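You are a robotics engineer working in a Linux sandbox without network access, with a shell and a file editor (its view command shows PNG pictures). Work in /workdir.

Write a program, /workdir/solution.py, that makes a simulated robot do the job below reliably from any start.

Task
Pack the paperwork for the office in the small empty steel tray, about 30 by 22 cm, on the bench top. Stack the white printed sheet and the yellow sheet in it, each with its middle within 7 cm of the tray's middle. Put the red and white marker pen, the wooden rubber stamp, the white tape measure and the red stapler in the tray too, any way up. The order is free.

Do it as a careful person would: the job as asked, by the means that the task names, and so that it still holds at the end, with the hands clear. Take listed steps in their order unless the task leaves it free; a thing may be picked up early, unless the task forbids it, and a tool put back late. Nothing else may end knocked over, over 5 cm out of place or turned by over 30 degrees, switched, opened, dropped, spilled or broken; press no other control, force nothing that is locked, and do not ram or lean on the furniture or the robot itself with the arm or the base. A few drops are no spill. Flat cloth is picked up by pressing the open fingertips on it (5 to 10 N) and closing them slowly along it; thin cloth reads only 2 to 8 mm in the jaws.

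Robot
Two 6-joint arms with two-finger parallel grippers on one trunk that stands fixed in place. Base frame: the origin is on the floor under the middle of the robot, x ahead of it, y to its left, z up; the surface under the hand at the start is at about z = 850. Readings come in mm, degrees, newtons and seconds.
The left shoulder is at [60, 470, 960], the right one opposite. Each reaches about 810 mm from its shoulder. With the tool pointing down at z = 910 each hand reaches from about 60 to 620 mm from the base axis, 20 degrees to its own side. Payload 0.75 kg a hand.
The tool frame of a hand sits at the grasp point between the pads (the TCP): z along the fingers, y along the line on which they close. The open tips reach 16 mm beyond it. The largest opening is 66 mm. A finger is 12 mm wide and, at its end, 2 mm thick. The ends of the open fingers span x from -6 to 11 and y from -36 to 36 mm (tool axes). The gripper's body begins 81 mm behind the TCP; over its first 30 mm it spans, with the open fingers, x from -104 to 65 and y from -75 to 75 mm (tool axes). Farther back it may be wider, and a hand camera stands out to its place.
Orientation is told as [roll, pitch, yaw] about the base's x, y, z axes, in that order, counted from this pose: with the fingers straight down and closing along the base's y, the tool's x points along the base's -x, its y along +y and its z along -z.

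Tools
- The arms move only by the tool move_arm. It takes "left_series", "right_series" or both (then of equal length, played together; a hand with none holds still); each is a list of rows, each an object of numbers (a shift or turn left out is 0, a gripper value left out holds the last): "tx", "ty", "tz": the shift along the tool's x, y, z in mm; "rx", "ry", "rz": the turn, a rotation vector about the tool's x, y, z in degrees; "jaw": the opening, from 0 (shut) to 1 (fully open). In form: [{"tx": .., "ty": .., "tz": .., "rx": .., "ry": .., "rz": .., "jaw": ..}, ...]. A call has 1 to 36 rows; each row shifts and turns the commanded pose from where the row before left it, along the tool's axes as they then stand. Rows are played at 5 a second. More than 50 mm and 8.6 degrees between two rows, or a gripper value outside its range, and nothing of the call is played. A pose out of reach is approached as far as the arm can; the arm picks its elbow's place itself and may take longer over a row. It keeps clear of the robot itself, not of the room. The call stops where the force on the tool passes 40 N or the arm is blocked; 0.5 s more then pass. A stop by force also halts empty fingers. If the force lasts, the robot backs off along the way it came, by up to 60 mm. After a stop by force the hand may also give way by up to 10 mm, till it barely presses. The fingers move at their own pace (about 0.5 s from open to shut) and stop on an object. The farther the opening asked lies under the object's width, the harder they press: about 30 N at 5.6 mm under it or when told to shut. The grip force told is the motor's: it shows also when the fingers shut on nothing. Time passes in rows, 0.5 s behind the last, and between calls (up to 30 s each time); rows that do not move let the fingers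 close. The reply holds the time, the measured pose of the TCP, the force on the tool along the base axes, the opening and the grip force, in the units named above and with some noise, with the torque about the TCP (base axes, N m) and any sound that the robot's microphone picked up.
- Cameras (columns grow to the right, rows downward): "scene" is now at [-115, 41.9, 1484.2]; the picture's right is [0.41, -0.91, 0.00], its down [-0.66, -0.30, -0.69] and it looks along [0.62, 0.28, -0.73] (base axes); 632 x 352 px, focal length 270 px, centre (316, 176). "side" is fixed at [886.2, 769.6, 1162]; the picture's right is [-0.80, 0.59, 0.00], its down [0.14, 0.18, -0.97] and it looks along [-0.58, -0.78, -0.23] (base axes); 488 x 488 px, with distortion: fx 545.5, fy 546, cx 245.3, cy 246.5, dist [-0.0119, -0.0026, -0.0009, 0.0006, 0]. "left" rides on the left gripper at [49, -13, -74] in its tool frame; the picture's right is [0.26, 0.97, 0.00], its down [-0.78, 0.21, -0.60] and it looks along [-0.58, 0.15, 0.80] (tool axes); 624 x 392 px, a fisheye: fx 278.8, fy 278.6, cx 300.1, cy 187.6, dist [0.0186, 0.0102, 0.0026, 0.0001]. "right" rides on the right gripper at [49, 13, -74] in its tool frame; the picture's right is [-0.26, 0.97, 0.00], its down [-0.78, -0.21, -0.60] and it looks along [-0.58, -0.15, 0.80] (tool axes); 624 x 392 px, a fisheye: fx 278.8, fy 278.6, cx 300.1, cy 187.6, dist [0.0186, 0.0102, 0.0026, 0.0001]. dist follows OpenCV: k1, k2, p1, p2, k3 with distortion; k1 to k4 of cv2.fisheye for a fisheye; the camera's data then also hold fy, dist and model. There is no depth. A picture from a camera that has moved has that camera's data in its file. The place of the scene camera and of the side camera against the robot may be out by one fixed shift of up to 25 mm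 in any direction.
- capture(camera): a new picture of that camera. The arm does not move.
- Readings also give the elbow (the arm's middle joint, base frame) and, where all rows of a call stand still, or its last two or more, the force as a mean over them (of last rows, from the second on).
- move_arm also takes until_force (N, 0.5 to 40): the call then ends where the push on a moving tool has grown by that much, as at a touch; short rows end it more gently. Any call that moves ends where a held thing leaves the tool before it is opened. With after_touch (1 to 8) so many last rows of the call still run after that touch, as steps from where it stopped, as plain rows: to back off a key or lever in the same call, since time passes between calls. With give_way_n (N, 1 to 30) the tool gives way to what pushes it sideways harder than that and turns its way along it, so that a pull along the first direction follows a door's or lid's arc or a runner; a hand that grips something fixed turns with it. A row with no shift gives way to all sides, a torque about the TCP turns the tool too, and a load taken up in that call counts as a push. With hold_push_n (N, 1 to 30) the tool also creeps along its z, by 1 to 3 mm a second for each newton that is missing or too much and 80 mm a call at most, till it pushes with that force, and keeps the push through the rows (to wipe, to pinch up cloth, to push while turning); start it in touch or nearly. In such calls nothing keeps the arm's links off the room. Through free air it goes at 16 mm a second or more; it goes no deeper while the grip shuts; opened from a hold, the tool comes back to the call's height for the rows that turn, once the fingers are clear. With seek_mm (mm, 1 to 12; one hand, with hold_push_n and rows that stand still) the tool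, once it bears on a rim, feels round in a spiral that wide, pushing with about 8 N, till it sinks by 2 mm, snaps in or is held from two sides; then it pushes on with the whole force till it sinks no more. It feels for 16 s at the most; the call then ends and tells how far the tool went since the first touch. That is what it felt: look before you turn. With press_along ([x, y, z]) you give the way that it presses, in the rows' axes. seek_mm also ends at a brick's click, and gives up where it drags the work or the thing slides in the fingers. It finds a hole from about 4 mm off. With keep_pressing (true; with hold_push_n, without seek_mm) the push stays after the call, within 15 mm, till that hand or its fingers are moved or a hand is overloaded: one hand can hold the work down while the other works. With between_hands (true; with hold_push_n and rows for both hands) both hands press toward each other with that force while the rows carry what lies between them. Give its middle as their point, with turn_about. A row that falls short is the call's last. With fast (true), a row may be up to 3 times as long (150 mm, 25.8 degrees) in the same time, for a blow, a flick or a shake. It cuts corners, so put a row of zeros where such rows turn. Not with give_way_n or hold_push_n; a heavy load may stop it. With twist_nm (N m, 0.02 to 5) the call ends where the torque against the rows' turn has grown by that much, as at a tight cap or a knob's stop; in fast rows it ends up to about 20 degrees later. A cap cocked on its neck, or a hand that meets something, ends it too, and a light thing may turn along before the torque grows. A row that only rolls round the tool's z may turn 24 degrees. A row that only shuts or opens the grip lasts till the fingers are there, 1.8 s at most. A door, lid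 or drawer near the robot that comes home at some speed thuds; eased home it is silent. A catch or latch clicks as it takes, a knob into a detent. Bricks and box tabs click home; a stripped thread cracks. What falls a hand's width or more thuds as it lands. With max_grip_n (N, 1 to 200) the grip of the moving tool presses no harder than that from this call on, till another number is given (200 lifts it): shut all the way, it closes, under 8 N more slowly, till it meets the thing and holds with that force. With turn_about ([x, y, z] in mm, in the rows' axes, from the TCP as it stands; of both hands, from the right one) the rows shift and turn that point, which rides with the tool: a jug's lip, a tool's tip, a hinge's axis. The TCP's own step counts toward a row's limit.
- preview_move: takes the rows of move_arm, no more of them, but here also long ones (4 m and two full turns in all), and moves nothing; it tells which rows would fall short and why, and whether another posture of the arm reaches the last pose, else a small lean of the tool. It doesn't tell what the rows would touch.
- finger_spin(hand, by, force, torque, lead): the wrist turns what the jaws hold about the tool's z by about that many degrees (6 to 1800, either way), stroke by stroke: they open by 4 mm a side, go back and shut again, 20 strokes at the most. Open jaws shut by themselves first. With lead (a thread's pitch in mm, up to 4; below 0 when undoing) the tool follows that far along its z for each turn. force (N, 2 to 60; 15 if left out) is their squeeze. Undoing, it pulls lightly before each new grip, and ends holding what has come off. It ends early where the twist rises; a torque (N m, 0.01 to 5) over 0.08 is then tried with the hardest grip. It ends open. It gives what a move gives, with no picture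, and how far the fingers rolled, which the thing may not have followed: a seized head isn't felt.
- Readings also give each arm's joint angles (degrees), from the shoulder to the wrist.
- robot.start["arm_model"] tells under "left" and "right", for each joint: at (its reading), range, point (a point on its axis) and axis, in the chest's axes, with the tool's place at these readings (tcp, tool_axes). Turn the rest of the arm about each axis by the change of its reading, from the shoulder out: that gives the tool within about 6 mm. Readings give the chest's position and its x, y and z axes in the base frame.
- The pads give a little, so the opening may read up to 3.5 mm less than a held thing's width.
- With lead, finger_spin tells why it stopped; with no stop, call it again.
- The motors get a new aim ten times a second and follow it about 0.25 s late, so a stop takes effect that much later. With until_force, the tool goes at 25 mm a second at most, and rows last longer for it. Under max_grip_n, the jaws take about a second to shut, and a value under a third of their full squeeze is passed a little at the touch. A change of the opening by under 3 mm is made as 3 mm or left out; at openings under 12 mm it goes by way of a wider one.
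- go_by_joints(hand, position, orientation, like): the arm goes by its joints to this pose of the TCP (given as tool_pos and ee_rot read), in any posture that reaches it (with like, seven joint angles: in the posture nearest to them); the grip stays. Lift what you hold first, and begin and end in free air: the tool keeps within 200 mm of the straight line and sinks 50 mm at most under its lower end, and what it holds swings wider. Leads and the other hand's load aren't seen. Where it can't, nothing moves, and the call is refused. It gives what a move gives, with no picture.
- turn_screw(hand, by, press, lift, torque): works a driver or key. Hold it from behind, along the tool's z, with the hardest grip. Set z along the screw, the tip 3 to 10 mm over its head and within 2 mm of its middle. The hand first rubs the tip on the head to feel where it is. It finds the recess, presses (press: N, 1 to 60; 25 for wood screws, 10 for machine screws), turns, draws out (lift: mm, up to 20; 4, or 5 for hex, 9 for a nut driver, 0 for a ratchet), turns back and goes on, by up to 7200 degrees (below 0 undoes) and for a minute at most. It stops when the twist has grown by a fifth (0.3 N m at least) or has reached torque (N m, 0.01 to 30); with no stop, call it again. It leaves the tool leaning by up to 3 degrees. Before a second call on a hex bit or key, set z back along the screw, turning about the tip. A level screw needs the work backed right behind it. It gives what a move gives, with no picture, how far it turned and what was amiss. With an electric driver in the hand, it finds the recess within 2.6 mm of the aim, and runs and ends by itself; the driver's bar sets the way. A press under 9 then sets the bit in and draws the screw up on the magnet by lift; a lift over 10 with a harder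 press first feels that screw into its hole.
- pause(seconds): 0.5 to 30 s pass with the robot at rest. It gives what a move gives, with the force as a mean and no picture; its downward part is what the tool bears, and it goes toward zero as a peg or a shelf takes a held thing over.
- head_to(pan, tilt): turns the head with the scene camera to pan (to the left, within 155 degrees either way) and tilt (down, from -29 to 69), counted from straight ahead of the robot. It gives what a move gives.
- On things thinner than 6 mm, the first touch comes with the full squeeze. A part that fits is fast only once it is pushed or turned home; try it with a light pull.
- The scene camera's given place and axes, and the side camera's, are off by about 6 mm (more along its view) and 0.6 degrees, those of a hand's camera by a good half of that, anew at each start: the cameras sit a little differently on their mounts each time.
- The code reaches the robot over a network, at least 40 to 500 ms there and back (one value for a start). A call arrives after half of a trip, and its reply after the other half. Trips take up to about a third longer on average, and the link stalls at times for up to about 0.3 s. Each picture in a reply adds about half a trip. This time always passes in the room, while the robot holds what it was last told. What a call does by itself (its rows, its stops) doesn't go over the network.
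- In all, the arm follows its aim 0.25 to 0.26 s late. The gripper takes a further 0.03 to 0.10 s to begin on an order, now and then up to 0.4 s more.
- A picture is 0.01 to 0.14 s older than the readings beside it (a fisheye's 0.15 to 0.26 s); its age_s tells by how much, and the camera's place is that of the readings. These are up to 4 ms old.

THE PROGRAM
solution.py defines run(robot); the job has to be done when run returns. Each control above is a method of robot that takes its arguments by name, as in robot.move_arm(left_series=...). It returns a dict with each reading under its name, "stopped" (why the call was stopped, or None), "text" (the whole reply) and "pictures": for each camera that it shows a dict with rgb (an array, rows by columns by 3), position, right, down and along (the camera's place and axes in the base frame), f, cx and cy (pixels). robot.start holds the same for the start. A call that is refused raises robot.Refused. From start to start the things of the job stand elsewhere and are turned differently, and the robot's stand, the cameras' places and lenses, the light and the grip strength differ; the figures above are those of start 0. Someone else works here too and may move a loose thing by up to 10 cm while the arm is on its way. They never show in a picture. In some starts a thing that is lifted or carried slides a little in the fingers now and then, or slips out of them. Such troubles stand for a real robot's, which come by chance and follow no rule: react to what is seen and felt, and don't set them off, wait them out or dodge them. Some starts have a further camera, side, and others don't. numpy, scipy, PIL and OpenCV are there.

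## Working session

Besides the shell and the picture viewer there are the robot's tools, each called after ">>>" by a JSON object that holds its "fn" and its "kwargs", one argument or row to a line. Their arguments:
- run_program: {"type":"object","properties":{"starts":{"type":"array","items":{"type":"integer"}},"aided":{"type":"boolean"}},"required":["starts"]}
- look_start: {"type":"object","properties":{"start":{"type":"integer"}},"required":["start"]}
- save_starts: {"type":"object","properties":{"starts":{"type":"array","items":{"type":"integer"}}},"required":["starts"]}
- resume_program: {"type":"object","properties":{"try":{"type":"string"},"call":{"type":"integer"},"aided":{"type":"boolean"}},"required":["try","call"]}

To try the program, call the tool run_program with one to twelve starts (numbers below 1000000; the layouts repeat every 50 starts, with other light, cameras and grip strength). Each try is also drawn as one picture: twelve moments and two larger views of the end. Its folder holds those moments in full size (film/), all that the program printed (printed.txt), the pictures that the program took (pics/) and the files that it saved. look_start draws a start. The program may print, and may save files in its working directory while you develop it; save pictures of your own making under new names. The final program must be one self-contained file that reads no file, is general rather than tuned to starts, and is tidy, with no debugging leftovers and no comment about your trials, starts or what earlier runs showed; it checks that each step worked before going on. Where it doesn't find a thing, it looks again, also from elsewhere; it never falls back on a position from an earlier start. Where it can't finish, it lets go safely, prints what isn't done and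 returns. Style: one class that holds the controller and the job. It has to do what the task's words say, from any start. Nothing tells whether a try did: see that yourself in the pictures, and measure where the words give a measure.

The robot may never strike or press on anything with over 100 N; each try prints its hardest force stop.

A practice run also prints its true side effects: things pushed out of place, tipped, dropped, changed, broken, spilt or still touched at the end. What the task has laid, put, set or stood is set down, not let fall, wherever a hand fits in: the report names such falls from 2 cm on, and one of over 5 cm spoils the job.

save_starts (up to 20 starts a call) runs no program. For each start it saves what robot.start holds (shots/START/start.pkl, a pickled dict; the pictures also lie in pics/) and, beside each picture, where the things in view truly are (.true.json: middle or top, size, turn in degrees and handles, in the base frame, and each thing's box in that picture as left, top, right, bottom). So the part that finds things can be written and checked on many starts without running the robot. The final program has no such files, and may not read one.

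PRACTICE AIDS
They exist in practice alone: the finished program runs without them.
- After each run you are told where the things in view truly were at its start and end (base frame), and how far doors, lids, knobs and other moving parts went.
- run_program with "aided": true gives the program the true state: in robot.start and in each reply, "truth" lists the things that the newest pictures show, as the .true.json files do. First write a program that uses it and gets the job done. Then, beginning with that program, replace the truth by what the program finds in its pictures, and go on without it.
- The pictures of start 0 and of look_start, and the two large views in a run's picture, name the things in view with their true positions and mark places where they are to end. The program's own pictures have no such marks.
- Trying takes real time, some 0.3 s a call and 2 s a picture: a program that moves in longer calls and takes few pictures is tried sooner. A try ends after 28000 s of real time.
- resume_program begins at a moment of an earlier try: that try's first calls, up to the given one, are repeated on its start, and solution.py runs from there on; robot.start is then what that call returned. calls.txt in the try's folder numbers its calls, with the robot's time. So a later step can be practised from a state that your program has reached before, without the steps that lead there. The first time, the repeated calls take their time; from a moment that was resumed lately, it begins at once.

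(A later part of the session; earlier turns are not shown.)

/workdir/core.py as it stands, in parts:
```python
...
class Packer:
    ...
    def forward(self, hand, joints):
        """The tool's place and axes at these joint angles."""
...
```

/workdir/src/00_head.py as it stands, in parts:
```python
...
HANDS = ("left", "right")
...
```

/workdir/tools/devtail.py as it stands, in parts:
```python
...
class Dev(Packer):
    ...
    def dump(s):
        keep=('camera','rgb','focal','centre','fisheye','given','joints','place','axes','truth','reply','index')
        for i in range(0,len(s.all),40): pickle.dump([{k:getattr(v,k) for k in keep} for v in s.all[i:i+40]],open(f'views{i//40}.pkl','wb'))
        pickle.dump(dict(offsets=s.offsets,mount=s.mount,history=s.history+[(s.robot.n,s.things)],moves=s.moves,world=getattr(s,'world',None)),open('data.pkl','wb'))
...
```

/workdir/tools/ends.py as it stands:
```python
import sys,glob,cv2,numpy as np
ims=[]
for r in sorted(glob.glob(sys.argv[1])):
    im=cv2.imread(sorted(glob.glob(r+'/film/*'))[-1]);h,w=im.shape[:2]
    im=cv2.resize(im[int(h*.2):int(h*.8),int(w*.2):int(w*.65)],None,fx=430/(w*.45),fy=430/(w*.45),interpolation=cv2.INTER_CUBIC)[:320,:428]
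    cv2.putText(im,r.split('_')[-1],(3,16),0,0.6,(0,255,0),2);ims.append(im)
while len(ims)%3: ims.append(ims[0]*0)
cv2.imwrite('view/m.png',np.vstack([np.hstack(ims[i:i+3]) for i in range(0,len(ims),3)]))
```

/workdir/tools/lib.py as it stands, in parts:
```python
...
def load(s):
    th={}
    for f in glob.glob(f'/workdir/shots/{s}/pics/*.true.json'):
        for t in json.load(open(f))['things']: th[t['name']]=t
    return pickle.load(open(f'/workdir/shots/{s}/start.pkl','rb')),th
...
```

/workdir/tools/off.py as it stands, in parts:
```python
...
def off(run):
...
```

View /workdir/view/m.png

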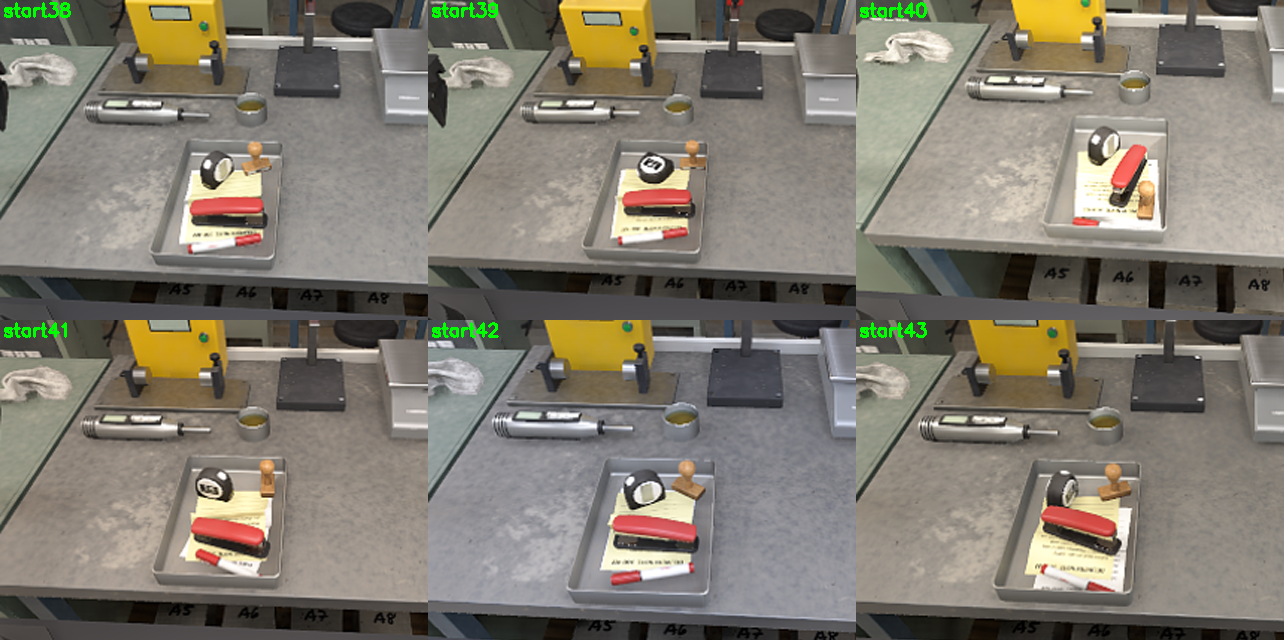

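>>> {"fn": "run_program", "kwargs": {
  "starts": [44,45,46,47,48,49]
}}

```text
start 44: the program ran to its end; ended at 449 s after 211 calls; force stops 0; side effects: none; picture: runs/055_start44/film.png
truly, at the start (base frame, mm): cube test sheet middle [360.0, -90.0, 850.0], its own corners [[443.0, 8.0, 850.0], [295.0, 21.0, 850.0], [277.0, -188.0, 850.0], [425.0, -201.0, 850.0]], 100% lying open; sample tray middle [390.0, 150.0, 872.0], turned 0.0 degrees; delivery note middle [360.0, 390.0, 850.0], its own corners [[421.0, 503.0, 850.0], [274.0, 485.0, 850.0], [299.0, 277.0, 850.0], [446.0, 295.0, 850.0]], 100% lying open; marker pen middle [581.0, -257.0, 859.0], turned -26.0 degrees; rubber stamp middle [283.0, -296.0, 889.0], turned 1.0 degrees; stapler middle [624.0, -69.0, 866.0], turned 164.0 degrees; tape measure middle [623.0, 201.0, 883.0], turned -179.0 degrees; stapler arm middle [623.0, -69.0, 891.0], turned to -0.0 degrees (shut 0.0, open 9.0); rebound hammer plunger middle [650.0, 268.0, 875.0], slid to -0.0 (shut 0.0, open 60.0); mould oil pot middle [680.0, 130.0, 872.0], turned -90.0 degrees
truly, at the end (base frame, mm): cube test sheet middle [375.0, 161.0, 856.0], its own corners [[484.0, 97.0, 854.0], [465.0, 243.0, 860.0], [276.0, 234.0, 854.0], [274.0, 85.0, 854.0]], 97% lying open; sample tray middle [390.0, 150.0, 872.0], turned 0.0 degrees; delivery note middle [380.0, 153.0, 858.0], its own corners [[486.0, 93.0, 854.0], [466.0, 239.0, 860.0], [276.0, 215.0, 854.0], [292.0, 68.0, 854.0]], 94% lying open; marker pen middle [283.0, 132.0, 863.0], turned 60.0 degrees; rubber stamp middle [277.0, 207.0, 893.0], turned 87.0 degrees; stapler middle [397.0, 109.0, 872.0], turned -177.0 degrees; tape measure middle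 [462.0, 177.0, 888.0], turned 166.0 degrees; probe thermometer middle [290.0, -670.0, 860.0], turned -90.0 degrees; cover meter middle [400.0, -731.0, 893.0], turned -90.0 degrees; mould of fresh concrete middle [590.0, -550.0, 906.0], turned -90.0 degrees; rebound hammer middle [650.0, 420.0, 877.0], turned -90.0 degrees; mould of fresh concrete middle [590.0, -720.0, 906.0], turned -90.0 degrees; duster middle [365.0, 815.0, 863.0], its own corners [[426.0, 887.0, 852.0], [437.0, 812.0, 856.0], [282.0, 773.0, 851.0], [316.0, 868.0, 851.0]], 36% lying open; bench scale tare button middle [694.0, -410.0, 914.0], slid to -0.0 (shut 0.0, open 2.0); concrete cube middle [350.0, -900.0, 900.0], turned -90.0 degrees; rebound hammer plunger middle [650.0, 268.0, 875.0], slid to -0.0 (shut 0.0, open 60.0)
truly, parts that move: stapler arm turns from 0 (shut) to 9 (open) degrees: -0 at the start, -0 to -0 on the way, -0 at the end; rebound hammer plunger slides from 0 (shut) to 60 (open) mm: -0 at the start, -0 to -0 on the way, -0 at the end; bench scale tare button slides from 0 (shut) to 2 (open) mm: -0 at the start, -0 to -0 on the way, -0 at the end; ultrasonic pulse tester sliding probe slides from 0 (shut) to 46 (open) mm: 0 at the start, 0 to 0 on the way, 0 at the end; ultrasonic pulse tester power switch turns from 0 (shut) to 60 (open) degrees: 0 at the start, 0 to 0 on the way, 0 at the end; ultrasonic pulse tester pulse button slides from 0 (shut) to 4 (open) mm: -0 at the start, -0 to -0 on the way, -0 at the end; cube height gauge jaw slides from 0 (shut) to 80 (open) mm: 0.3 at the start, 0.3 to 0.3 on the way, 0.3 at the end; tag printer lid turns from 0 (shut) to 85 (open) degrees: -0 at the start, -0 to -0 on the way, -0 at the end
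Everything is in the tray.

start 45: the program ran to its end; ended at 508 s after 220 calls; force stops 0; side effects: none; picture: runs/055_start45/film.png
truly, at the start (base frame, mm): cube test sheet middle [360.0, -140.0, 850.0], its own corners [[443.0, -42.0, 850.0], [295.0, -29.0, 850.0], [277.0, -238.0, 850.0], [425.0, -251.0, 850.0]], 100% lying open; sample tray middle [436.0, 98.0, 872.0], turned -179.0 degrees; delivery note middle [360.0, 340.0, 850.0], its own corners [[421.0, 453.0, 850.0], [274.0, 435.0, 850.0], [299.0, 227.0, 850.0], [446.0, 245.0, 850.0]], 100% lying open; marker pen middle [460.0, -410.0, 859.0], turned -1.0 degrees; rubber stamp middle [431.0, -309.0, 889.0], turned 1.0 degrees; stapler middle [631.0, -144.0, 866.0], turned 31.0 degrees; tape measure middle [532.0, 284.0, 883.0], turned -93.0 degrees; stapler arm middle [632.0, -143.0, 891.0], turned to -0.0 degrees (shut 0.0, open 9.0); rebound hammer plunger middle [650.0, 218.0, 875.0], slid to -0.0 (shut 0.0, open 60.0); mould oil pot middle [680.0, 80.0, 872.0], turned -90.0 degrees; rebound hammer middle [650.0, 370.0, 877.0], turned -90.0 degrees
truly, at the end (base frame, mm): cube test sheet middle [406.0, 88.0, 856.0], its own corners [[502.0, 11.0, 855.0], [510.0, 159.0, 854.0], [303.0, 159.0, 854.0], [310.0, 11.0, 854.0]], 98% lying open; sample tray middle [436.0, 98.0, 872.0], turned -179.0 degrees; delivery note middle [429.0, 101.0, 858.0], its own corners [[529.0, 35.0, 854.0], [517.0, 183.0, 854.0], [327.0, 164.0, 855.0], [344.0, 17.0, 858.0]], 92% lying open; marker pen middle [320.0, 87.0, 862.0], turned 70.0 degrees; rubber stamp middle [537.0, 48.0, 893.0], turned -6.0 degrees; stapler middle [409.0, 87.0, 875.0], turned 62.0 degrees; tape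 measure middle [509.0, 146.0, 888.0], turned -104.0 degrees; probe thermometer middle [290.0, -720.0, 860.0], turned -90.0 degrees; mould of fresh concrete middle [590.0, -600.0, 906.0], turned -90.0 degrees; duster middle [365.0, 765.0, 863.0], its own corners [[426.0, 837.0, 852.0], [437.0, 762.0, 856.0], [282.0, 723.0, 851.0], [316.0, 818.0, 851.0]], 36% lying open; cover meter middle [400.0, -781.0, 893.0], turned -90.0 degrees; bench scale tare button middle [694.0, -460.0, 914.0], slid to -0.0 (shut 0.0, open 2.0); rebound hammer middle [650.0, 370.0, 877.0], turned -90.0 degrees; mould of fresh concrete middle [590.0, -770.0, 906.0], turned -90.0 degrees
truly, parts that move: stapler arm turns from 0 (shut) to 9 (open) degrees: -0 at the start, -0 to -0 on the way, -0 at the end; rebound hammer plunger slides from 0 (shut) to 60 (open) mm: -0 at the start, -0 to -0 on the way, -0 at the end; bench scale tare button slides from 0 (shut) to 2 (open) mm: -0 at the start, -0 to -0 on the way, -0 at the end; ultrasonic pulse tester sliding probe slides from 0 (shut) to 46 (open) mm: 0 at the start, 0 to 0 on the way, 0 at the end; ultrasonic pulse tester power switch turns from 0 (shut) to 60 (open) degrees: 0 at the start, 0 to 0 on the way, 0 at the end; ultrasonic pulse tester pulse button slides from 0 (shut) to 4 (open) mm: -0 at the start, -0 to -0 on the way, -0 at the end; cube height gauge jaw slides from 0 (shut) to 80 (open) mm: 0.3 at the start, 0.3 to 0.3 on the way, 0.3 at the end; tag printer lid turns from 0 (shut) to 85 (open) degrees: -0 at the start, -0 to -0 on the way, -0 at the end
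Everything is in the tray.

start 46: the program ran to its end; ended at 417 s after 185 calls; force stops 1, the hardest at 40 N; side effects: none; picture: runs/055_start46/film.png
truly, at the start (base frame, mm): cube test sheet middle [360.0, -40.0, 850.0], its own corners [[443.0, 58.0, 850.0], [295.0, 71.0, 850.0], [277.0, -138.0, 850.0], [425.0, -151.0, 850.0]], 100% lying open; sample tray middle [390.0, 200.0, 872.0], turned 0.0 degrees; delivery note middle [360.0, 440.0, 850.0], its own corners [[421.0, 553.0, 850.0], [274.0, 535.0, 850.0], [299.0, 327.0, 850.0], [446.0, 345.0, 850.0]], 100% lying open; marker pen middle [484.0, -288.0, 859.0], turned -56.0 degrees; rubber stamp middle [343.0, -321.0, 889.0], turned 133.0 degrees; stapler middle [575.0, -25.0, 866.0], turned -6.0 degrees; tape measure middle [546.0, 428.0, 883.0], turned -9.0 degrees; stapler arm middle [576.0, -25.0, 891.0], turned to -0.0 degrees (shut 0.0, open 9.0); rebound hammer plunger middle [650.0, 318.0, 875.0], slid to -0.0 (shut 0.0, open 60.0); mould oil pot middle [680.0, 180.0, 872.0], turned -90.0 degrees; rebound hammer middle [650.0, 470.0, 877.0], turned -90.0 degrees
truly, at the end (base frame, mm): cube test sheet middle [385.0, 200.0, 856.0], its own corners [[287.0, 273.0, 854.0], [289.0, 125.0, 854.0], [483.0, 127.0, 854.0], [483.0, 275.0, 854.0]], 96% lying open; sample tray middle [390.0, 200.0, 872.0], turned 0.0 degrees; delivery note middle [386.0, 198.0, 858.0], its own corners [[487.0, 131.0, 854.0], [474.0, 279.0, 855.0], [289.0, 268.0, 854.0], [292.0, 120.0, 854.0]], 93% lying open; marker pen middle [290.0, 191.0, 862.0], turned -93.0 degrees; rubber stamp middle [375.0, 130.0, 895.0], turned 174.0 degrees; stapler middle [431.0, 173.0, 874.0], turned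 -16.0 degrees; tape measure middle [458.0, 242.0, 888.0], turned -30.0 degrees; probe thermometer middle [290.0, -620.0, 860.0], turned -90.0 degrees; cover meter middle [400.0, -681.0, 893.0], turned -90.0 degrees; mould of fresh concrete middle [590.0, -500.0, 906.0], turned -90.0 degrees; mould of fresh concrete middle [590.0, -670.0, 906.0], turned -90.0 degrees; rebound hammer middle [650.0, 470.0, 877.0], turned -90.0 degrees; concrete cube middle [350.0, -850.0, 900.0], turned -90.0 degrees; stapler arm middle [433.0, 172.0, 899.0], turned to -0.0 degrees (shut 0.0, open 9.0); bench scale tare button middle [694.0, -360.0, 914.0], slid to -0.0 (shut 0.0, open 2.0); rebound hammer plunger middle [650.0, 318.0, 875.0], slid to -0.0 (shut 0.0, open 60.0)
truly, parts that move: stapler arm turns from 0 (shut) to 9 (open) degrees: -0 at the start, -0 to -0 on the way, -0 at the end; rebound hammer plunger slides from 0 (shut) to 60 (open) mm: -0 at the start, -0 to -0 on the way, -0 at the end; bench scale tare button slides from 0 (shut) to 2 (open) mm: -0 at the start, -0 to -0 on the way, -0 at the end; ultrasonic pulse tester sliding probe slides from 0 (shut) to 46 (open) mm: 0 at the start, 0 to 0 on the way, 0 at the end; ultrasonic pulse tester power switch turns from 0 (shut) to 60 (open) degrees: 0 at the start, 0 to 0 on the way, 0 at the end; ultrasonic pulse tester pulse button slides from 0 (shut) to 4 (open) mm: -0 at the start, -0 to -0 on the way, -0 at the end; cube height gauge jaw slides from 0 (shut) to 80 (open) mm: 0.3 at the start, 0.3 to 0.3 on the way, 0.3 at the end; tag printer print button slides from 0 (shut) to 4 (open) mm: -0 at the start, -0 to -0 on the way, -0 at the end
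Everything is in the tray.

start 47: the program ran to its end; ended at 444 s after 190 calls; force stops 2, the hardest at 40 N; side effects: none; picture: runs/055_start47/film.png
truly, at the start (base frame, mm): cube test sheet middle [360.0, -90.0, 850.0], its own corners [[443.0, 8.0, 850.0], [295.0, 21.0, 850.0], [277.0, -188.0, 850.0], [425.0, -201.0, 850.0]], 100% lying open; sample tray middle [390.0, 150.0, 872.0], turned 0.0 degrees; delivery note middle [360.0, 390.0, 850.0], its own corners [[421.0, 503.0, 850.0], [274.0, 485.0, 850.0], [299.0, 277.0, 850.0], [446.0, 295.0, 850.0]], 100% lying open; marker pen middle [520.0, -300.0, 859.0], turned -153.0 degrees; rubber stamp middle [288.0, -397.0, 889.0], turned -62.0 degrees; stapler middle [612.0, -46.0, 866.0], turned -32.0 degrees; tape measure middle [554.0, 385.0, 883.0], turned 150.0 degrees; rebound hammer plunger middle [650.0, 267.0, 875.0], slid to -0.0 (shut 0.0, open 60.0); mould oil pot middle [680.0, 130.0, 872.0], turned -90.0 degrees; stapler arm middle [613.0, -47.0, 891.0], turned to -0.0 degrees (shut 0.0, open 9.0); rebound hammer middle [650.0, 420.0, 877.0], turned -90.0 degrees
truly, at the end (base frame, mm): cube test sheet middle [424.0, 152.0, 857.0], its own corners [[511.0, 91.0, 854.0], [488.0, 237.0, 859.0], [408.0, 225.0, 854.0], [436.0, 80.0, 854.0]], 64% lying open; sample tray middle [390.0, 150.0, 872.0], turned 0.0 degrees; delivery note middle [386.0, 152.0, 860.0], its own corners [[487.0, 85.0, 855.0], [467.0, 231.0, 857.0], [292.0, 224.0, 861.0], [292.0, 77.0, 854.0]], 90% lying open; marker pen middle [288.0, 118.0, 863.0], turned -89.0 degrees; rubber stamp middle [346.0, 96.0, 893.0], turned -45.0 degrees; stapler middle [433.0, 102.0, 875.0], turned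 -12.0 degrees; tape measure middle [460.0, 178.0, 888.0], turned 121.0 degrees; probe thermometer middle [290.0, -670.0, 860.0], turned -90.0 degrees; mould of fresh concrete middle [590.0, -550.0, 906.0], turned -90.0 degrees; cover meter middle [400.0, -731.0, 893.0], turned -90.0 degrees; mould of fresh concrete middle [590.0, -720.0, 906.0], turned -90.0 degrees; duster middle [365.0, 815.0, 863.0], its own corners [[427.0, 887.0, 852.0], [437.0, 812.0, 856.0], [282.0, 773.0, 851.0], [316.0, 868.0, 851.0]], 36% lying open; rebound hammer middle [650.0, 420.0, 877.0], turned -90.0 degrees; bench scale tare button middle [694.0, -410.0, 914.0], slid to -0.0 (shut 0.0, open 2.0); concrete cube middle [350.0, -900.0, 900.0], turned -90.0 degrees
truly, parts that move: rebound hammer plunger slides from 0 (shut) to 60 (open) mm: -0 at the start, -0 to -0 on the way, -0 at the end; stapler arm turns from 0 (shut) to 9 (open) degrees: -0 at the start, -0 to -0 on the way, -0 at the end; bench scale tare button slides from 0 (shut) to 2 (open) mm: -0 at the start, -0 to -0 on the way, -0 at the end; ultrasonic pulse tester sliding probe slides from 0 (shut) to 46 (open) mm: 0 at the start, 0 to 0 on the way, 0 at the end; ultrasonic pulse tester power switch turns from 0 (shut) to 60 (open) degrees: 0 at the start, 0 to 0 on the way, 0 at the end; ultrasonic pulse tester pulse button slides from 0 (shut) to 4 (open) mm: -0 at the start, -0 to -0 on the way, -0 at the end; cube height gauge jaw slides from 0 (shut) to 80 (open) mm: 0.3 at the start, 0.3 to 0.3 on the way, 0.3 at the end; tag printer print button slides from 0 (shut) to 4 (open) mm: -0 at the start, -0 to -0 on the way, -0 at the end
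Everything is in the tray.

start 48: the program ran to its end; ended at 410 s after 196 calls; force stops 0; side effects: none; picture: runs/055_start48/film.png
truly, at the start (base frame, mm): cube test sheet middle [360.0, -90.0, 850.0], its own corners [[443.0, 8.0, 850.0], [295.0, 21.0, 850.0], [277.0, -188.0, 850.0], [425.0, -201.0, 850.0]], 100% lying open; sample tray middle [390.0, 150.0, 872.0], turned 0.0 degrees; delivery note middle [360.0, 390.0, 850.0], its own corners [[421.0, 503.0, 850.0], [274.0, 485.0, 850.0], [299.0, 277.0, 850.0], [446.0, 295.0, 850.0]], 100% lying open; marker pen middle [527.0, -344.0, 859.0], turned -75.0 degrees; rubber stamp middle [327.0, -238.0, 889.0], turned -22.0 degrees; stapler middle [620.0, -54.0, 866.0], turned 59.0 degrees; tape measure middle [524.0, 337.0, 883.0], turned -101.0 degrees; stapler arm middle [621.0, -53.0, 891.0], turned to -0.0 degrees (shut 0.0, open 9.0)
truly, at the end (base frame, mm): cube test sheet middle [387.0, 156.0, 856.0], its own corners [[309.0, 257.0, 854.0], [270.0, 114.0, 854.0], [461.0, 54.0, 854.0], [508.0, 194.0, 855.0]], 100% lying open; sample tray middle [390.0, 150.0, 872.0], turned 0.0 degrees; delivery note middle [393.0, 152.0, 859.0], its own corners [[487.0, 80.0, 854.0], [481.0, 228.0, 854.0], [302.0, 224.0, 855.0], [303.0, 78.0, 874.0]], 89% lying open; marker pen middle [275.0, 124.0, 862.0], turned 68.0 degrees; rubber stamp middle [274.0, 224.0, 870.0], turned 40.0 degrees; stapler middle [388.0, 133.0, 876.0], turned 88.0 degrees; tape measure middle [458.0, 192.0, 888.0], turned -119.0 degrees; probe thermometer middle [290.0, -670.0, 860.0], turned -90.0 degrees; mould of fresh concrete middle [590.0, -550.0, 906.0], turned -90.0 degrees; cover meter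 middle [400.0, -731.0, 893.0], turned -90.0 degrees; mould of fresh concrete middle [590.0, -720.0, 906.0], turned -90.0 degrees; rebound hammer middle [650.0, 420.0, 877.0], turned -90.0 degrees; duster middle [365.0, 815.0, 863.0], its own corners [[427.0, 887.0, 852.0], [437.0, 812.0, 856.0], [282.0, 773.0, 851.0], [316.0, 868.0, 851.0]], 36% lying open; stapler arm middle [379.0, 135.0, 900.0], turned to -0.0 degrees (shut 0.0, open 9.0); concrete cube middle [350.0, -900.0, 900.0], turned -90.0 degrees; rebound hammer plunger middle [650.0, 267.0, 875.0], slid to -0.0 (shut 0.0, open 60.0)
truly, parts that move: stapler arm turns from 0 (shut) to 9 (open) degrees: -0 at the start, -0 to -0 on the way, -0 at the end; rebound hammer plunger slides from 0 (shut) to 60 (open) mm: -0 at the start, -0 to -0 on the way, -0 at the end; bench scale tare button slides from 0 (shut) to 2 (open) mm: -0 at the start, -0 to -0 on the way, -0 at the end; ultrasonic pulse tester sliding probe slides from 0 (shut) to 46 (open) mm: 0 at the start, 0 to 0 on the way, 0 at the end; ultrasonic pulse tester power switch turns from 0 (shut) to 60 (open) degrees: 0 at the start, 0 to 0 on the way, 0 at the end; ultrasonic pulse tester pulse button slides from 0 (shut) to 4 (open) mm: -0 at the start, -0 to -0 on the way, -0 at the end; cube height gauge jaw slides from 0 (shut) to 80 (open) mm: 0.3 at the start, 0.3 to 0.3 on the way, 0.3 at the end; tag printer print button slides from 0 (shut) to 4 (open) mm: -0 at the start, -0 to -0 on the way, -0 at the end
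Everything is in the tray.

start 49: the program ran to its end; ended at 383 s after 199 calls; force stops 0; side effects: none; picture: runs/055_start49/film.png
truly, at the start (base frame, mm): cube test sheet middle [360.0, -140.0, 850.0], its own corners [[443.0, -42.0, 850.0], [295.0, -29.0, 850.0], [277.0, -238.0, 850.0], [425.0, -251.0, 850.0]], 100% lying open; sample tray middle [390.0, 100.0, 872.0], turned 0.0 degrees; delivery note middle [360.0, 340.0, 850.0], its own corners [[421.0, 453.0, 850.0], [274.0, 435.0, 850.0], [299.0, 227.0, 850.0], [446.0, 245.0, 850.0]], 100% lying open; marker pen middle [545.0, -300.0, 859.0], turned 21.0 degrees; rubber stamp middle [268.0, -349.0, 889.0], turned 22.0 degrees; stapler middle [481.0, -103.0, 866.0], turned 97.0 degrees; tape measure middle [609.0, 137.0, 883.0], turned -89.0 degrees; stapler arm middle [481.0, -102.0, 891.0], turned to -0.0 degrees (shut 0.0, open 9.0); rebound hammer plunger middle [650.0, 218.0, 875.0], slid to -0.0 (shut 0.0, open 60.0); mould oil pot middle [680.0, 80.0, 872.0], turned -90.0 degrees; rebound hammer middle [650.0, 370.0, 877.0], turned -90.0 degrees
truly, at the end (base frame, mm): cube test sheet middle [355.0, 88.0, 856.0], its own corners [[259.0, 168.0, 854.0], [250.0, 20.0, 854.0], [449.0, 7.0, 854.0], [460.0, 155.0, 854.0]], 98% lying open; sample tray middle [390.0, 100.0, 872.0], turned 0.0 degrees; delivery note middle [385.0, 99.0, 859.0], its own corners [[485.0, 32.0, 854.0], [474.0, 180.0, 854.0], [287.0, 167.0, 855.0], [296.0, 19.0, 857.0]], 92% lying open; marker pen middle [273.0, 82.0, 862.0], turned 73.0 degrees; rubber stamp middle [307.0, 168.0, 902.0], turned 74.0 degrees; stapler middle [374.0, 84.0, 876.0], turned 74.0 degrees; tape measure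 middle [463.0, 128.0, 888.0], turned -84.0 degrees; probe thermometer middle [290.0, -720.0, 860.0], turned -90.0 degrees; mould of fresh concrete middle [590.0, -600.0, 906.0], turned -90.0 degrees; duster middle [365.0, 765.0, 863.0], its own corners [[426.0, 837.0, 852.0], [437.0, 762.0, 856.0], [282.0, 723.0, 851.0], [316.0, 818.0, 851.0]], 36% lying open; cover meter middle [400.0, -781.0, 893.0], turned -90.0 degrees; rebound hammer middle [650.0, 370.0, 877.0], turned -90.0 degrees; bench scale tare button middle [694.0, -460.0, 914.0], slid to -0.0 (shut 0.0, open 2.0); mould of fresh concrete middle [590.0, -770.0, 906.0], turned -90.0 degrees
truly, parts that move: stapler arm turns from 0 (shut) to 9 (open) degrees: -0 at the start, -0 to -0 on the way, -0 at the end; rebound hammer plunger slides from 0 (shut) to 60 (open) mm: -0 at the start, -0 to -0 on the way, -0 at the end; bench scale tare button slides from 0 (shut) to 2 (open) mm: -0 at the start, -0 to -0 on the way, -0 at the end; ultrasonic pulse tester sliding probe slides from 0 (shut) to 46 (open) mm: 0 at the start, 0 to 0 on the way, 0 at the end; ultrasonic pulse tester power switch turns from 0 (shut) to 60 (open) degrees: 0 at the start, 0 to 0 on the way, 0 at the end; ultrasonic pulse tester pulse button slides from 0 (shut) to 4 (open) mm: -0 at the start, -0 to -0 on the way, -0 at the end; cube height gauge jaw slides from 0 (shut) to 80 (open) mm: 0.3 at the start, 0.3 to 0.3 on the way, 0.3 at the end; tag printer lid turns from 0 (shut) to 85 (open) degrees: -0 at the start, -0 to -0 on the way, -0 at the end
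Everything is in the tray.
```

```bash
cd /workdir; python3 tools/ends.py 'runs/055_*'; cp view/m.png view/e.png; ls runs/055_start47/pics | grep png | tr '\n' ' ' | cut -c450-; sed -n 62,92p runs/055_start47/calls.txt | cut -c1-150; cat tools/sheets.py | cut -c1-220
```

```text
_left.png 097_left.png 107_left.png 111_left.png 121_left.png 130_left.png 135_left.png 140_left.png 144_left.png 150_left.png 156_right.png 161_right.png 165_right.png 171_right.png 180_left.png 185_left.png 193_left.png 199_left.png 205_right.png 210_right.png 214_right.png 220_right.png 
62 108.3 s move_arm
63 108.6 s capture
64 143.2 s move_arm
65 149.5 s move_arm
66 150.6 s go_by_joints
67 151.9 s move_arm
68 152.2 s capture
69 155.7 s move_arm
70 157.5 s move_arm
71 159.0 s move_arm
72 167.6 s move_arm
73 169.6 s move_arm
74 173.3 s move_arm
75 181.3 s move_arm
76 185.6 s move_arm
77 185.9 s capture
78 189.3 s move_arm
79 191.4 s move_arm
80 193.6 s move_arm
81 195.3 s move_arm
82 197.4 s move_arm
83 200.6 s move_arm
84 201.7 s move_arm
85 202.0 s capture
86 209.7 s move_arm
87 210.7 s go_by_joints
88 211.9 s move_arm
89 212.3 s capture
90 215.6 s move_arm
91 217.7 s move_arm
92 219.1 s move_arm
"""sheets.py GLOB..: state of the sheets after each release and at the end, and solids' final offsets/tilts"""
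import sys,glob,pickle,re,numpy as np
N={'W':'cube test sheet','Y':'delivery note'}
for r in sorted(x for a in sys.argv[1:] for x in glob.glob(a)):
    V=sum([pickle.load(open(f,'rb')) for f in sorted(glob.glob(r+'/views*.pkl'))],[]);L=open(r+'/log.txt').read()
    def st(i,k):
        T=V[i]['truth'];t=T[N[k]];return f"{k}{np.linalg.norm(np.subtract(t['centre'],T['sample tray']['centre'])[:2]):3.0f} o{t['lies_open']*100:3.0f} h{t['top_z']-853:3.0f}"
    at=lambda n:int(re.search(r' v(\d+)\] (NO)?PLAN '+n,L)[1])
    a,b,c=at('yellow'),at('tape'),at('marker');T=V[-1]['truth']
    print(r[5:8],r[14:],'1:',st(a,'W'),'| 2:',st(b,'W'),st(b,'Y'),'| tape:',st(c,'Y')[-4:],'| end:',st(-1,'W'),st(-1,'Y'),'| z',*[round(T[n]['centre'][2]-850) for n in('tape measure','marker pen','stapler','rubber stamp'
```

View /workdir/view/e.png

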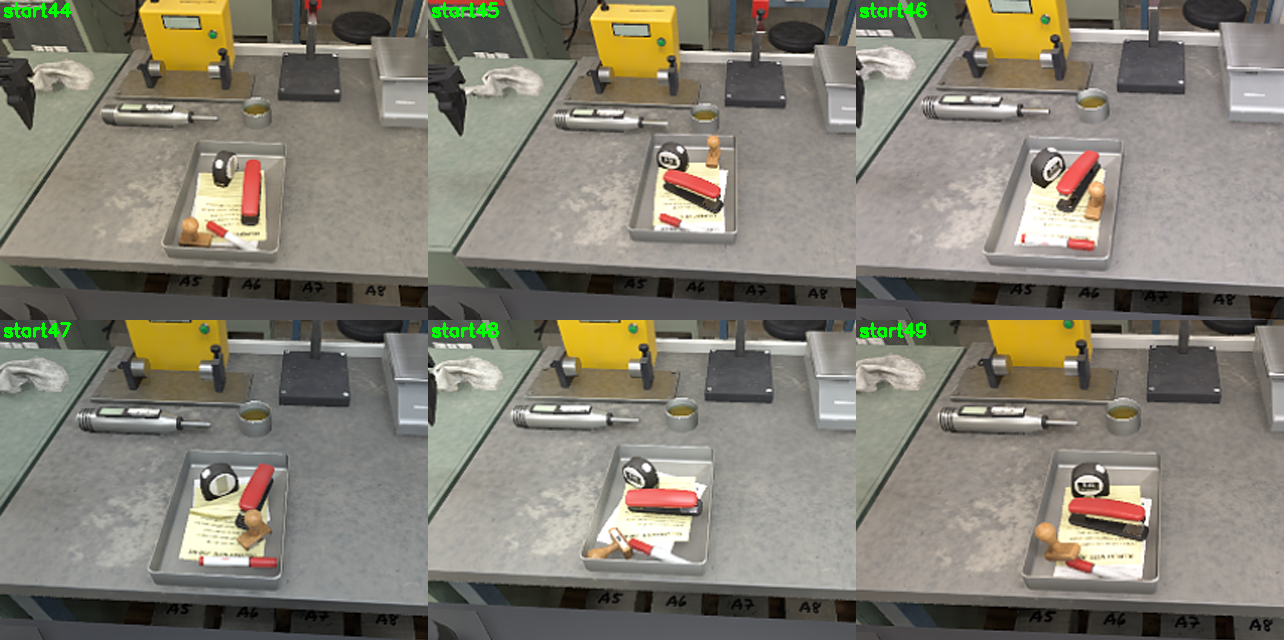

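```bash
cd /workdir && cat > tools/pv.py <<'E'
"""pv.py cols scale RUN i j k RUN ...: pictures (by order after the survey, 0 = first) of an unaided run"""
import sys,glob,cv2,os,numpy as np
cols=int(sys.argv[1]);sc=float(sys.argv[2]);ims=[]
for a in sys.argv[3:]:
    if 'start' in a: F=[f for f in sorted(glob.glob(f'runs/{a}/pics/*.png')) if '/000_' not in f][29:];r=a;continue
    lo,_,hi=a.partition('-')
    for i in range(int(lo),min(int(hi or lo)+1,len(F))):
        im=cv2.resize(cv2.imread(F[i]),(int(624*sc),int(392*sc)),interpolation=cv2.INTER_AREA);cv2.putText(im,f'{r[9:]}:{i} {os.path.basename(F[i])[:5]}',(3,14),0,0.5,(0,255,0),1);ims.append(im)
while len(ims)%cols: ims.append(ims[0]*0)
cv2.imwrite('view/m.png',np.vstack([np.hstack(ims[i:i+cols]) for i in range(0,len(ims),cols)]))
E
python3 tools/pv.py 3 0.68 055_start47 0-2 055_start49 0-2 054_start43 0-2 055_start46 0-2; python3 tools/sheets.py 'runs/04[357]*' | cut -c1-110
```

```text
043 106 1: W 11 o 92 h 42 | 2: W 10 o 94 h 30 Y  4 o 89 h 41 | tape: h 38 | end: W 10 o 94 h 26 Y  6 o 89 h 33
043 113 1: W 12 o 89 h 28 | 2: W 21 o 91 h 23 Y  8 o 90 h 40 | tape: h 39 | end: W 26 o 97 h 24 Y 12 o 91 h 41
043 114 1: W  3 o 89 h 31 | 2: W  4 o 93 h 18 Y  3 o 91 h 27 | tape: h 26 | end: W  4 o 93 h 17 Y  3 o 91 h 26
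043 115 1: W 15 o 93 h 24 | 2: W 25 o 92 h 20 Y  6 o 91 h 36 | tape: h 34 | end: W 37 o 96 h 14 Y 17 o 94 h 17
043 117 1: W 15 o 90 h 26 | 2: W 17 o 93 h 23 Y  5 o 89 h 38 | tape: h 39 | end: W 52 o 96 h 16 Y 45 o 94 h 28
043 118 1: W  5 o 86 h 42 | 2: W  8 o 92 h 27 Y  4 o 91 h 40 | tape: h 39 | end: W  6 o 95 h 21 Y  4 o 93 h 30
045 117 1: W 15 o 90 h 21 | 2: W 19 o 93 h 17 Y  5 o 90 h 34 | tape: h 33 | end: W 29 o100 h 10 Y 15 o 92 h 37
045 119 1: W  1 o 93 h 19 | 2: W 14 o 94 h 17 Y  5 o 90 h 36 | tape: h 41 | end: W 10 o 98 h 12 Y  1 o 90 h 47
045 120 1: W  6 o 86 h 38 | 2: W  9 o 91 h 29 Y  4 o 91 h 42 | tape: h 46 | end: W 11 o 91 h 27 Y  2 o 90 h 34
045 121 1: W  3 o 91 h 25 | 2: W  5 o 93 h 21 Y  1 o 90 h 37 | tape: h 37 | end: W  3 o 94 h 18 Y  3 o 88 h 42
045 122 1: W  7 o 81 h 53 | 2: W 16 o 88 h 23 Y  5 o 90 h 38 | tape: h 39 | end: W 30 o 96 h 19 Y 14 o 93 h 21
045 123 1: W  3 o 93 h 18 | 2: W  8 o 93 h 17 Y  1 o 90 h 36 | tape: h 40 | end: W  8 o 93 h 16 Y  2 o 87 h 40
047 133 1: W  8 o 87 h 40 | 2: W 12 o 92 h 31 Y  3 o 90 h 40 | tape: h 36 | end: W 11 o 96 h 21 Y  4 o 93 h 33
047 134 1: W  4 o 85 h 42 | 2: W 11 o 92 h 29 Y  5 o 90 h 43 | tape: h 49 | end: W 17 o 96 h 12 Y 12 o 91 h 34
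047 135 1: W  8 o 89 h 48 | 2: W 13 o 90 h 37 Y  6 o 89 h 47 | tape: h 45 | end: W  9 o 91 h 22 Y  7 o 86 h 41
047 136 1: W  1 o 89 h 30 | 2: W  4 o 91 h 23 Y  1 o 91 h 38 | tape: h 39 | end: W  5 o 95 h 22 Y  1 o 93 h 38
047 137 1: W 13 o 91 h 21 | 2: W 20 o 91 h 20 Y  5 o 90 h 37 | tape: h 35 | end: W 20 o 94 h 29 Y  5 o 91 h 42
047 180 1: W 17 o 92 h 22 | 2: W 19 o 93 h 22 Y  2 o 91 h 26 | tape: h 26 | end: W 18 o 99 h 19 Y  2 o 97 h 25
```

View /workdir/view/m.png

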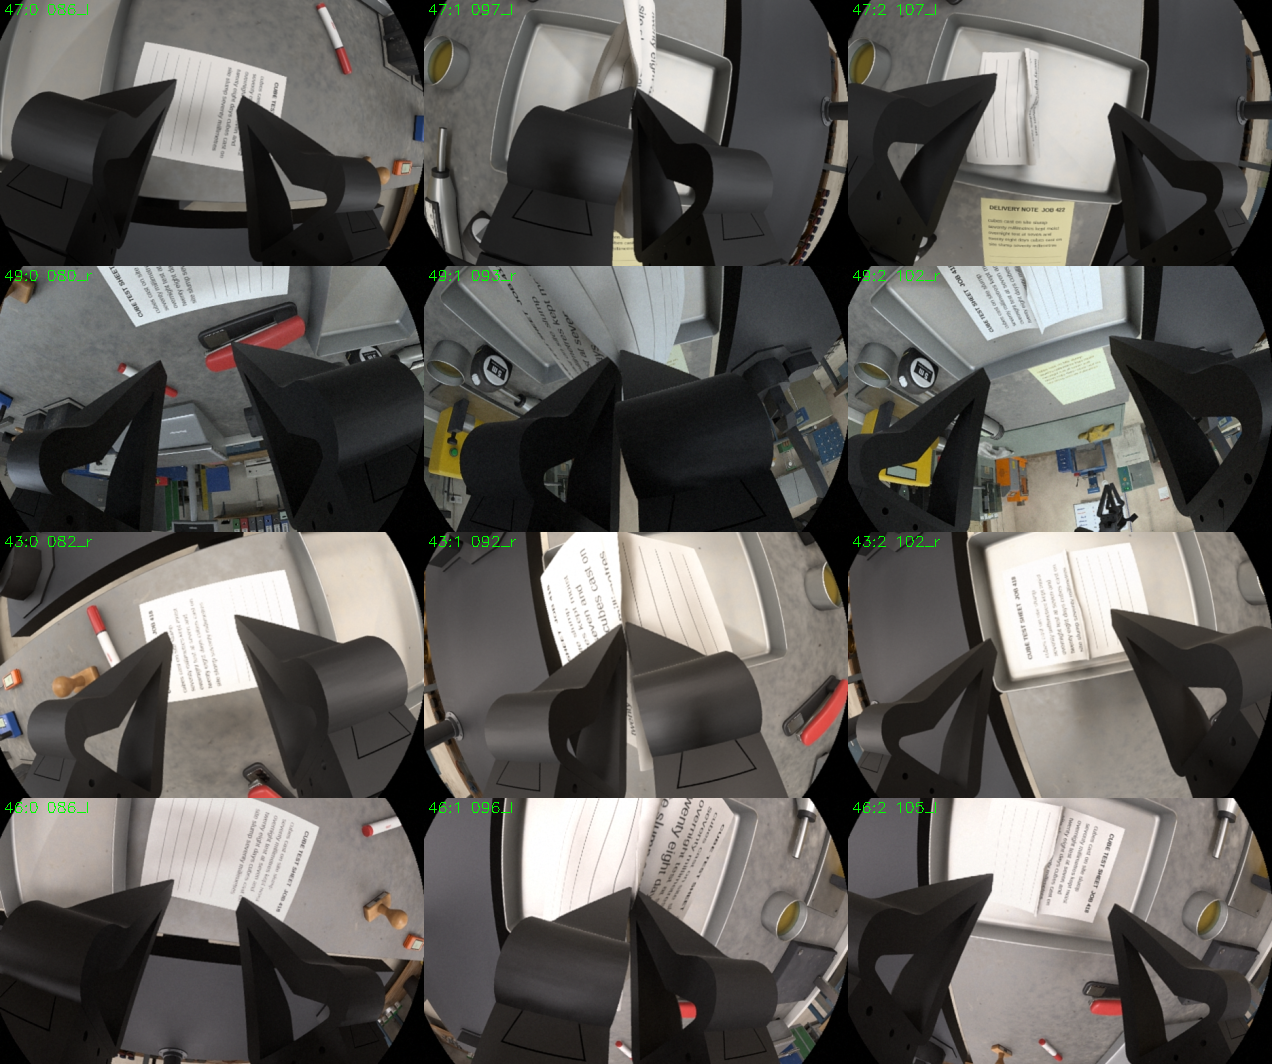

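```bash
cd /workdir; cat > tools/hang.py <<'E'
import sys; sys.path.insert(0,'tools')
from off import *
import re,glob
rows=[]
for r in sorted(x for a in sys.argv[1:] for x in glob.glob(a)):
    if not os.path.exists(r+'/views0.pkl'): continue
    L=open(r+'/log.txt').read()
    if 'PLAN yellow' not in L or 'FAULT' in L: continue
    P,V=off(os.path.basename(r))
    for k,N in (('white','cube test sheet'),('yellow','delivery note')):
        m=re.search(r'PLAN %s sheet (\w+) \[ *(-?\d+)(?:(?!PLAN).)*?v(\d+)\] down True \w+ at \[([^\]]*)\](?:(?!PLAN).)*?held True \w+ at \[([^\]]*)\][^\n]* w ([\d.]+) ([\d.]+)(?:(?!PLAN).)*?lifted True[^\n]* w ([\d.]+)'%k,L,re.S)
        if not m: continue
        h,i=m[1],int(m[3]);t0,t1,t2=(V[i+j]['truth'][N] for j in range(3))
        key=[x for x in t0 if 'corner' in x][0];c0,c1=np.array(t0[key],float),np.array(t1[key],float)
        p,ax=P.forward(h,V[i+1].joints+P.offsets[h][:6]);_,ax0=P.forward(h,V[i].joints+P.offsets[h][:6])
        u=c0[:2].mean(0)-c0[2:].mean(0);u/=np.linalg.norm(u);s=np.sign(u@ax0[:,1])
        x0,x1=((np.array(m[j].split(),float)+ax0[:,2]*16-c0.mean(0))@u for j in (4,5))
        y=(c1-p)@ax[:,1]*s;z=c1[:,2]-p[2]
        rows.append((r[5:],k[0],h[0],int(m[2]),x0,x1,float(m[6]),float(m[7]),float(m[8]),y[:2].mean(),-y[2:].mean(),z[:2].mean(),z[2:].mean(),t2['lies_open'],t2['top_z']-853))
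pickle.dump(rows,open('/tmp/hang.pkl','wb'));print(len(rows))
E
python3 tools/hang.py 'runs/03*' 'runs/04*'; python3 - <<'E'
import pickle,numpy as np
R=pickle.load(open('/tmp/hang.pkl','rb'))
R.sort(key=lambda r:r[9]+r[10])
print('run sheet hand lean x0 x1 w F w2 | A B zA zB open h')
for r in R[:22]+R[-5:]: print(r[0],r[1],r[2],r[3],*[f'{x:5.1f}' for x in r[4:9]],'|',*[f'{x:4.0f}' for x in r[9:13]],r[13],r[14])
for k in 'wy': print(k,np.percentile([r[9]+r[10] for r in R if r[1]==k],[0,5,10,25,50,75,100]).round())
E
```

```text
  File "/workdir/tools/hang.py", line 13, in <module>
    h,i=m[1],int(m[3]);t0,t1,t2=(V[i+j]['truth'][N] for j in range(3))
                       ^^^^^^^^
  File "/workdir/tools/hang.py", line 13, in <genexpr>
    h,i=m[1],int(m[3]);t0,t1,t2=(V[i+j]['truth'][N] for j in range(3))
                                 ~~~~~~^^^^^^^^^
TypeError: 'types.SimpleNamespace' object is not subscriptable
Traceback (most recent call last):
  File "<stdin>", line 3, in <module>
  File "<stdin>", line 3, in <lambda>
KeyError: 9
```

```bash
cd /workdir && sed -i "s/V\[i+j\]\['truth'\]/V[i+j].truth/" tools/hang.py; python3 tools/hang.py 'runs/03*' 'runs/04*'; python3 - <<'E'
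import pickle,numpy as np
R=pickle.load(open('/tmp/hang.pkl','rb'))
R.sort(key=lambda r:r[9]+r[10])
print('run sheet hand lean x0 x1 w F w2 | A B zA zB open h')
for r in R[:22]+R[-4:]: print(r[0],r[1],r[2],r[3],*[f'{x:5.1f}' for x in r[4:9]],'|',*[f'{x:4.0f}' for x in r[9:13]],r[13],r[14])
for k in 'wy': print(k,np.percentile([r[9]+r[10] for r in R if r[1]==k],[0,5,10,25,50,75,100]).round())
E
```

```text
144
run sheet hand lean x0 x1 w F w2 | A B zA zB open h
046_start131 y l 0  -5.7  -2.8   1.6  32.6   1.6 |  -99  -77   -5  -55 0.82 186.0
036_start86 y l 0   3.3   6.0   1.4  33.5   1.4 |  -84  -89  -41  -44 0.92 31.0
046_start125 y l 0   7.7  11.4   1.5  14.9   1.5 |  -81  -89  -45  -46 0.9 37.0
036_start85 y l 0  -1.5   0.6   1.9   6.3   1.9 |  -86  -81  -65  -54 0.92 42.0
043_start114 y l 0   3.0   5.7   1.6  23.6   1.6 |  -89  -76  -36  -65 0.91 27.0
043_start113 y l 0   8.5   9.2   1.4  31.7   1.4 |  -75  -87  -57  -57 0.9 40.0
047_start135 y l 0  -1.8   0.4   1.6  11.5   1.6 |  -89  -71  -35  -71 0.77 167.0
035_start81 y l 0  -6.5  -3.6   1.6  12.8   1.6 |  -83  -76  -58  -59 0.89 36.0
047_start134 y l 0   3.3   5.8   1.5  14.5   1.5 |  -73  -80  -67  -60 0.9 43.0
034_start75 y l 0   8.7  13.1   1.6  16.2   1.6 |  -60  -92  -73  -34 0.97 28.0
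046_start124 y l 0   0.4   1.8   1.6  17.7   1.6 |  -74  -78  -64  -59 0.88 40.0
040_start101 y l 0  -2.4   2.1   1.6  17.3   1.6 |  -78  -73  -67  -62 0.9 37.0
035_start83 y l 0   7.4   8.7   1.6  13.5   1.6 |  -68  -82  -69  -61 0.97 40.0
035_start82 y l 0  -0.7   3.4   1.5  33.1   1.5 |  -76  -66  -66  -75 0.88 60.0
043_start118 y l 0   3.2   4.1   1.6  16.5   1.6 |  -75  -66  -66  -75 0.91 40.0
045_start119 y l 0   6.4   8.7   1.4  20.4   1.4 |  -65  -76  -77  -64 0.9 36.0
037_start83 y l 0   7.6  12.1   1.6  21.4   1.6 |  -61  -79  -78  -63 0.9 61.0
035_start78 y l 0   4.9   6.2   1.2  25.0   1.2 |  -68  -72  -74  -73 0.92 46.0
041_start107 y l 0  -5.7  -2.1   1.4  21.1   1.4 |  -64  -75  -83  -55 0.9 43.0
036_start84 y l 0   2.9   5.0   1.6  15.0   1.6 |  -67  -71  -76  -72 0.88 46.0
047_start137 y l 0   6.5   8.7   1.6  19.9   1.6 |  -63  -75  -75  -72 0.9 37.0
033_start71 y l 0   6.1   6.9   1.6  32.4   1.6 |  -64  -74  -76  -69 0.91 26.0
038_start127 y l 0   4.5   6.6   1.5  32.8   1.5 |   88   77  -28  -65 0.78 171.0
038_start80 w l -45  -3.1  -3.4   1.3  28.8   1.3 |   90   80  -73  -59 0.82 171.0
033_start69 y l 0   8.1   9.2   1.6  13.7   1.6 |   82   91  -50  -17 0.82 178.0
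038_start116 w l -45   1.0  -1.0   1.1  33.0   1.1 |   92   89  -69  -25 0.86 174.0
w [-31. -15. -13. -10.  -4. 105. 181.]
y [-176. -165. -158. -139. -123.  137.  173.]
```

```bash
cd /workdir && python3 - <<'E'
import sys; sys.path.insert(0,'tools')
from off import *
for r in ('047_start134','045_start122'):
    P,V=off(r)
    for v in V[29:36]:
        p,ax=P.forward(v.camera,v.joints+P.offsets[v.camera][:6]) if v.camera in HANDS else (np.zeros(3),np.eye(3))
        for N in ('cube test sheet','delivery note'):
            t=v.truth[N];key=[x for x in t if 'corner' in x]
            if t['top_z']>920: print(v.index,v.camera,p.round(),N,key,[((np.array(t[k])-p)@ax).round().tolist() for k in key],t['lies_open'])
E
```

```text
30 left [ 390.  167. 1029.] cube test sheet ['corners', 'own_corners'] [[[-1.0, -52.0, 118.0], [-109.0, -40.0, 17.0], [-86.0, 71.0, 46.0], [46.0, 56.0, 108.0]], [[-1.0, -52.0, 118.0], [-109.0, -40.0, 17.0], [-86.0, 71.0, 46.0], [46.0, 56.0, 108.0]]] 0.53
33 left [ 392.  150. 1021.] delivery note ['corners', 'own_corners'] [[[-76.0, 76.0, 59.0], [71.0, 71.0, 74.0], [77.0, -83.0, 52.0], [-69.0, -77.0, 69.0]], [[-76.0, 76.0, 59.0], [71.0, 71.0, 74.0], [77.0, -83.0, 52.0], [-69.0, -77.0, 69.0]]] 0.75
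30 left [ 425.  151. 1025.] cube test sheet ['corners', 'own_corners'] [[[-7.0, -44.0, 119.0], [-113.0, -45.0, 17.0], [-98.0, 30.0, 40.0], [21.0, 6.0, 123.0]], [[-7.0, -44.0, 119.0], [-113.0, -45.0, 17.0], [-105.0, 32.0, 53.0], [21.0, 6.0, 123.0]]] 0.35
33 left [ 427.  133. 1021.] delivery note ['corners', 'own_corners'] [[[-70.0, 79.0, 57.0], [76.0, 71.0, 73.0], [83.0, -72.0, 66.0], [-64.0, -65.0, 80.0]], [[-70.0, 79.0, 57.0], [76.0, 71.0, 73.0], [83.0, -72.0, 66.0], [-64.0, -65.0, 80.0]]] 0.71
```

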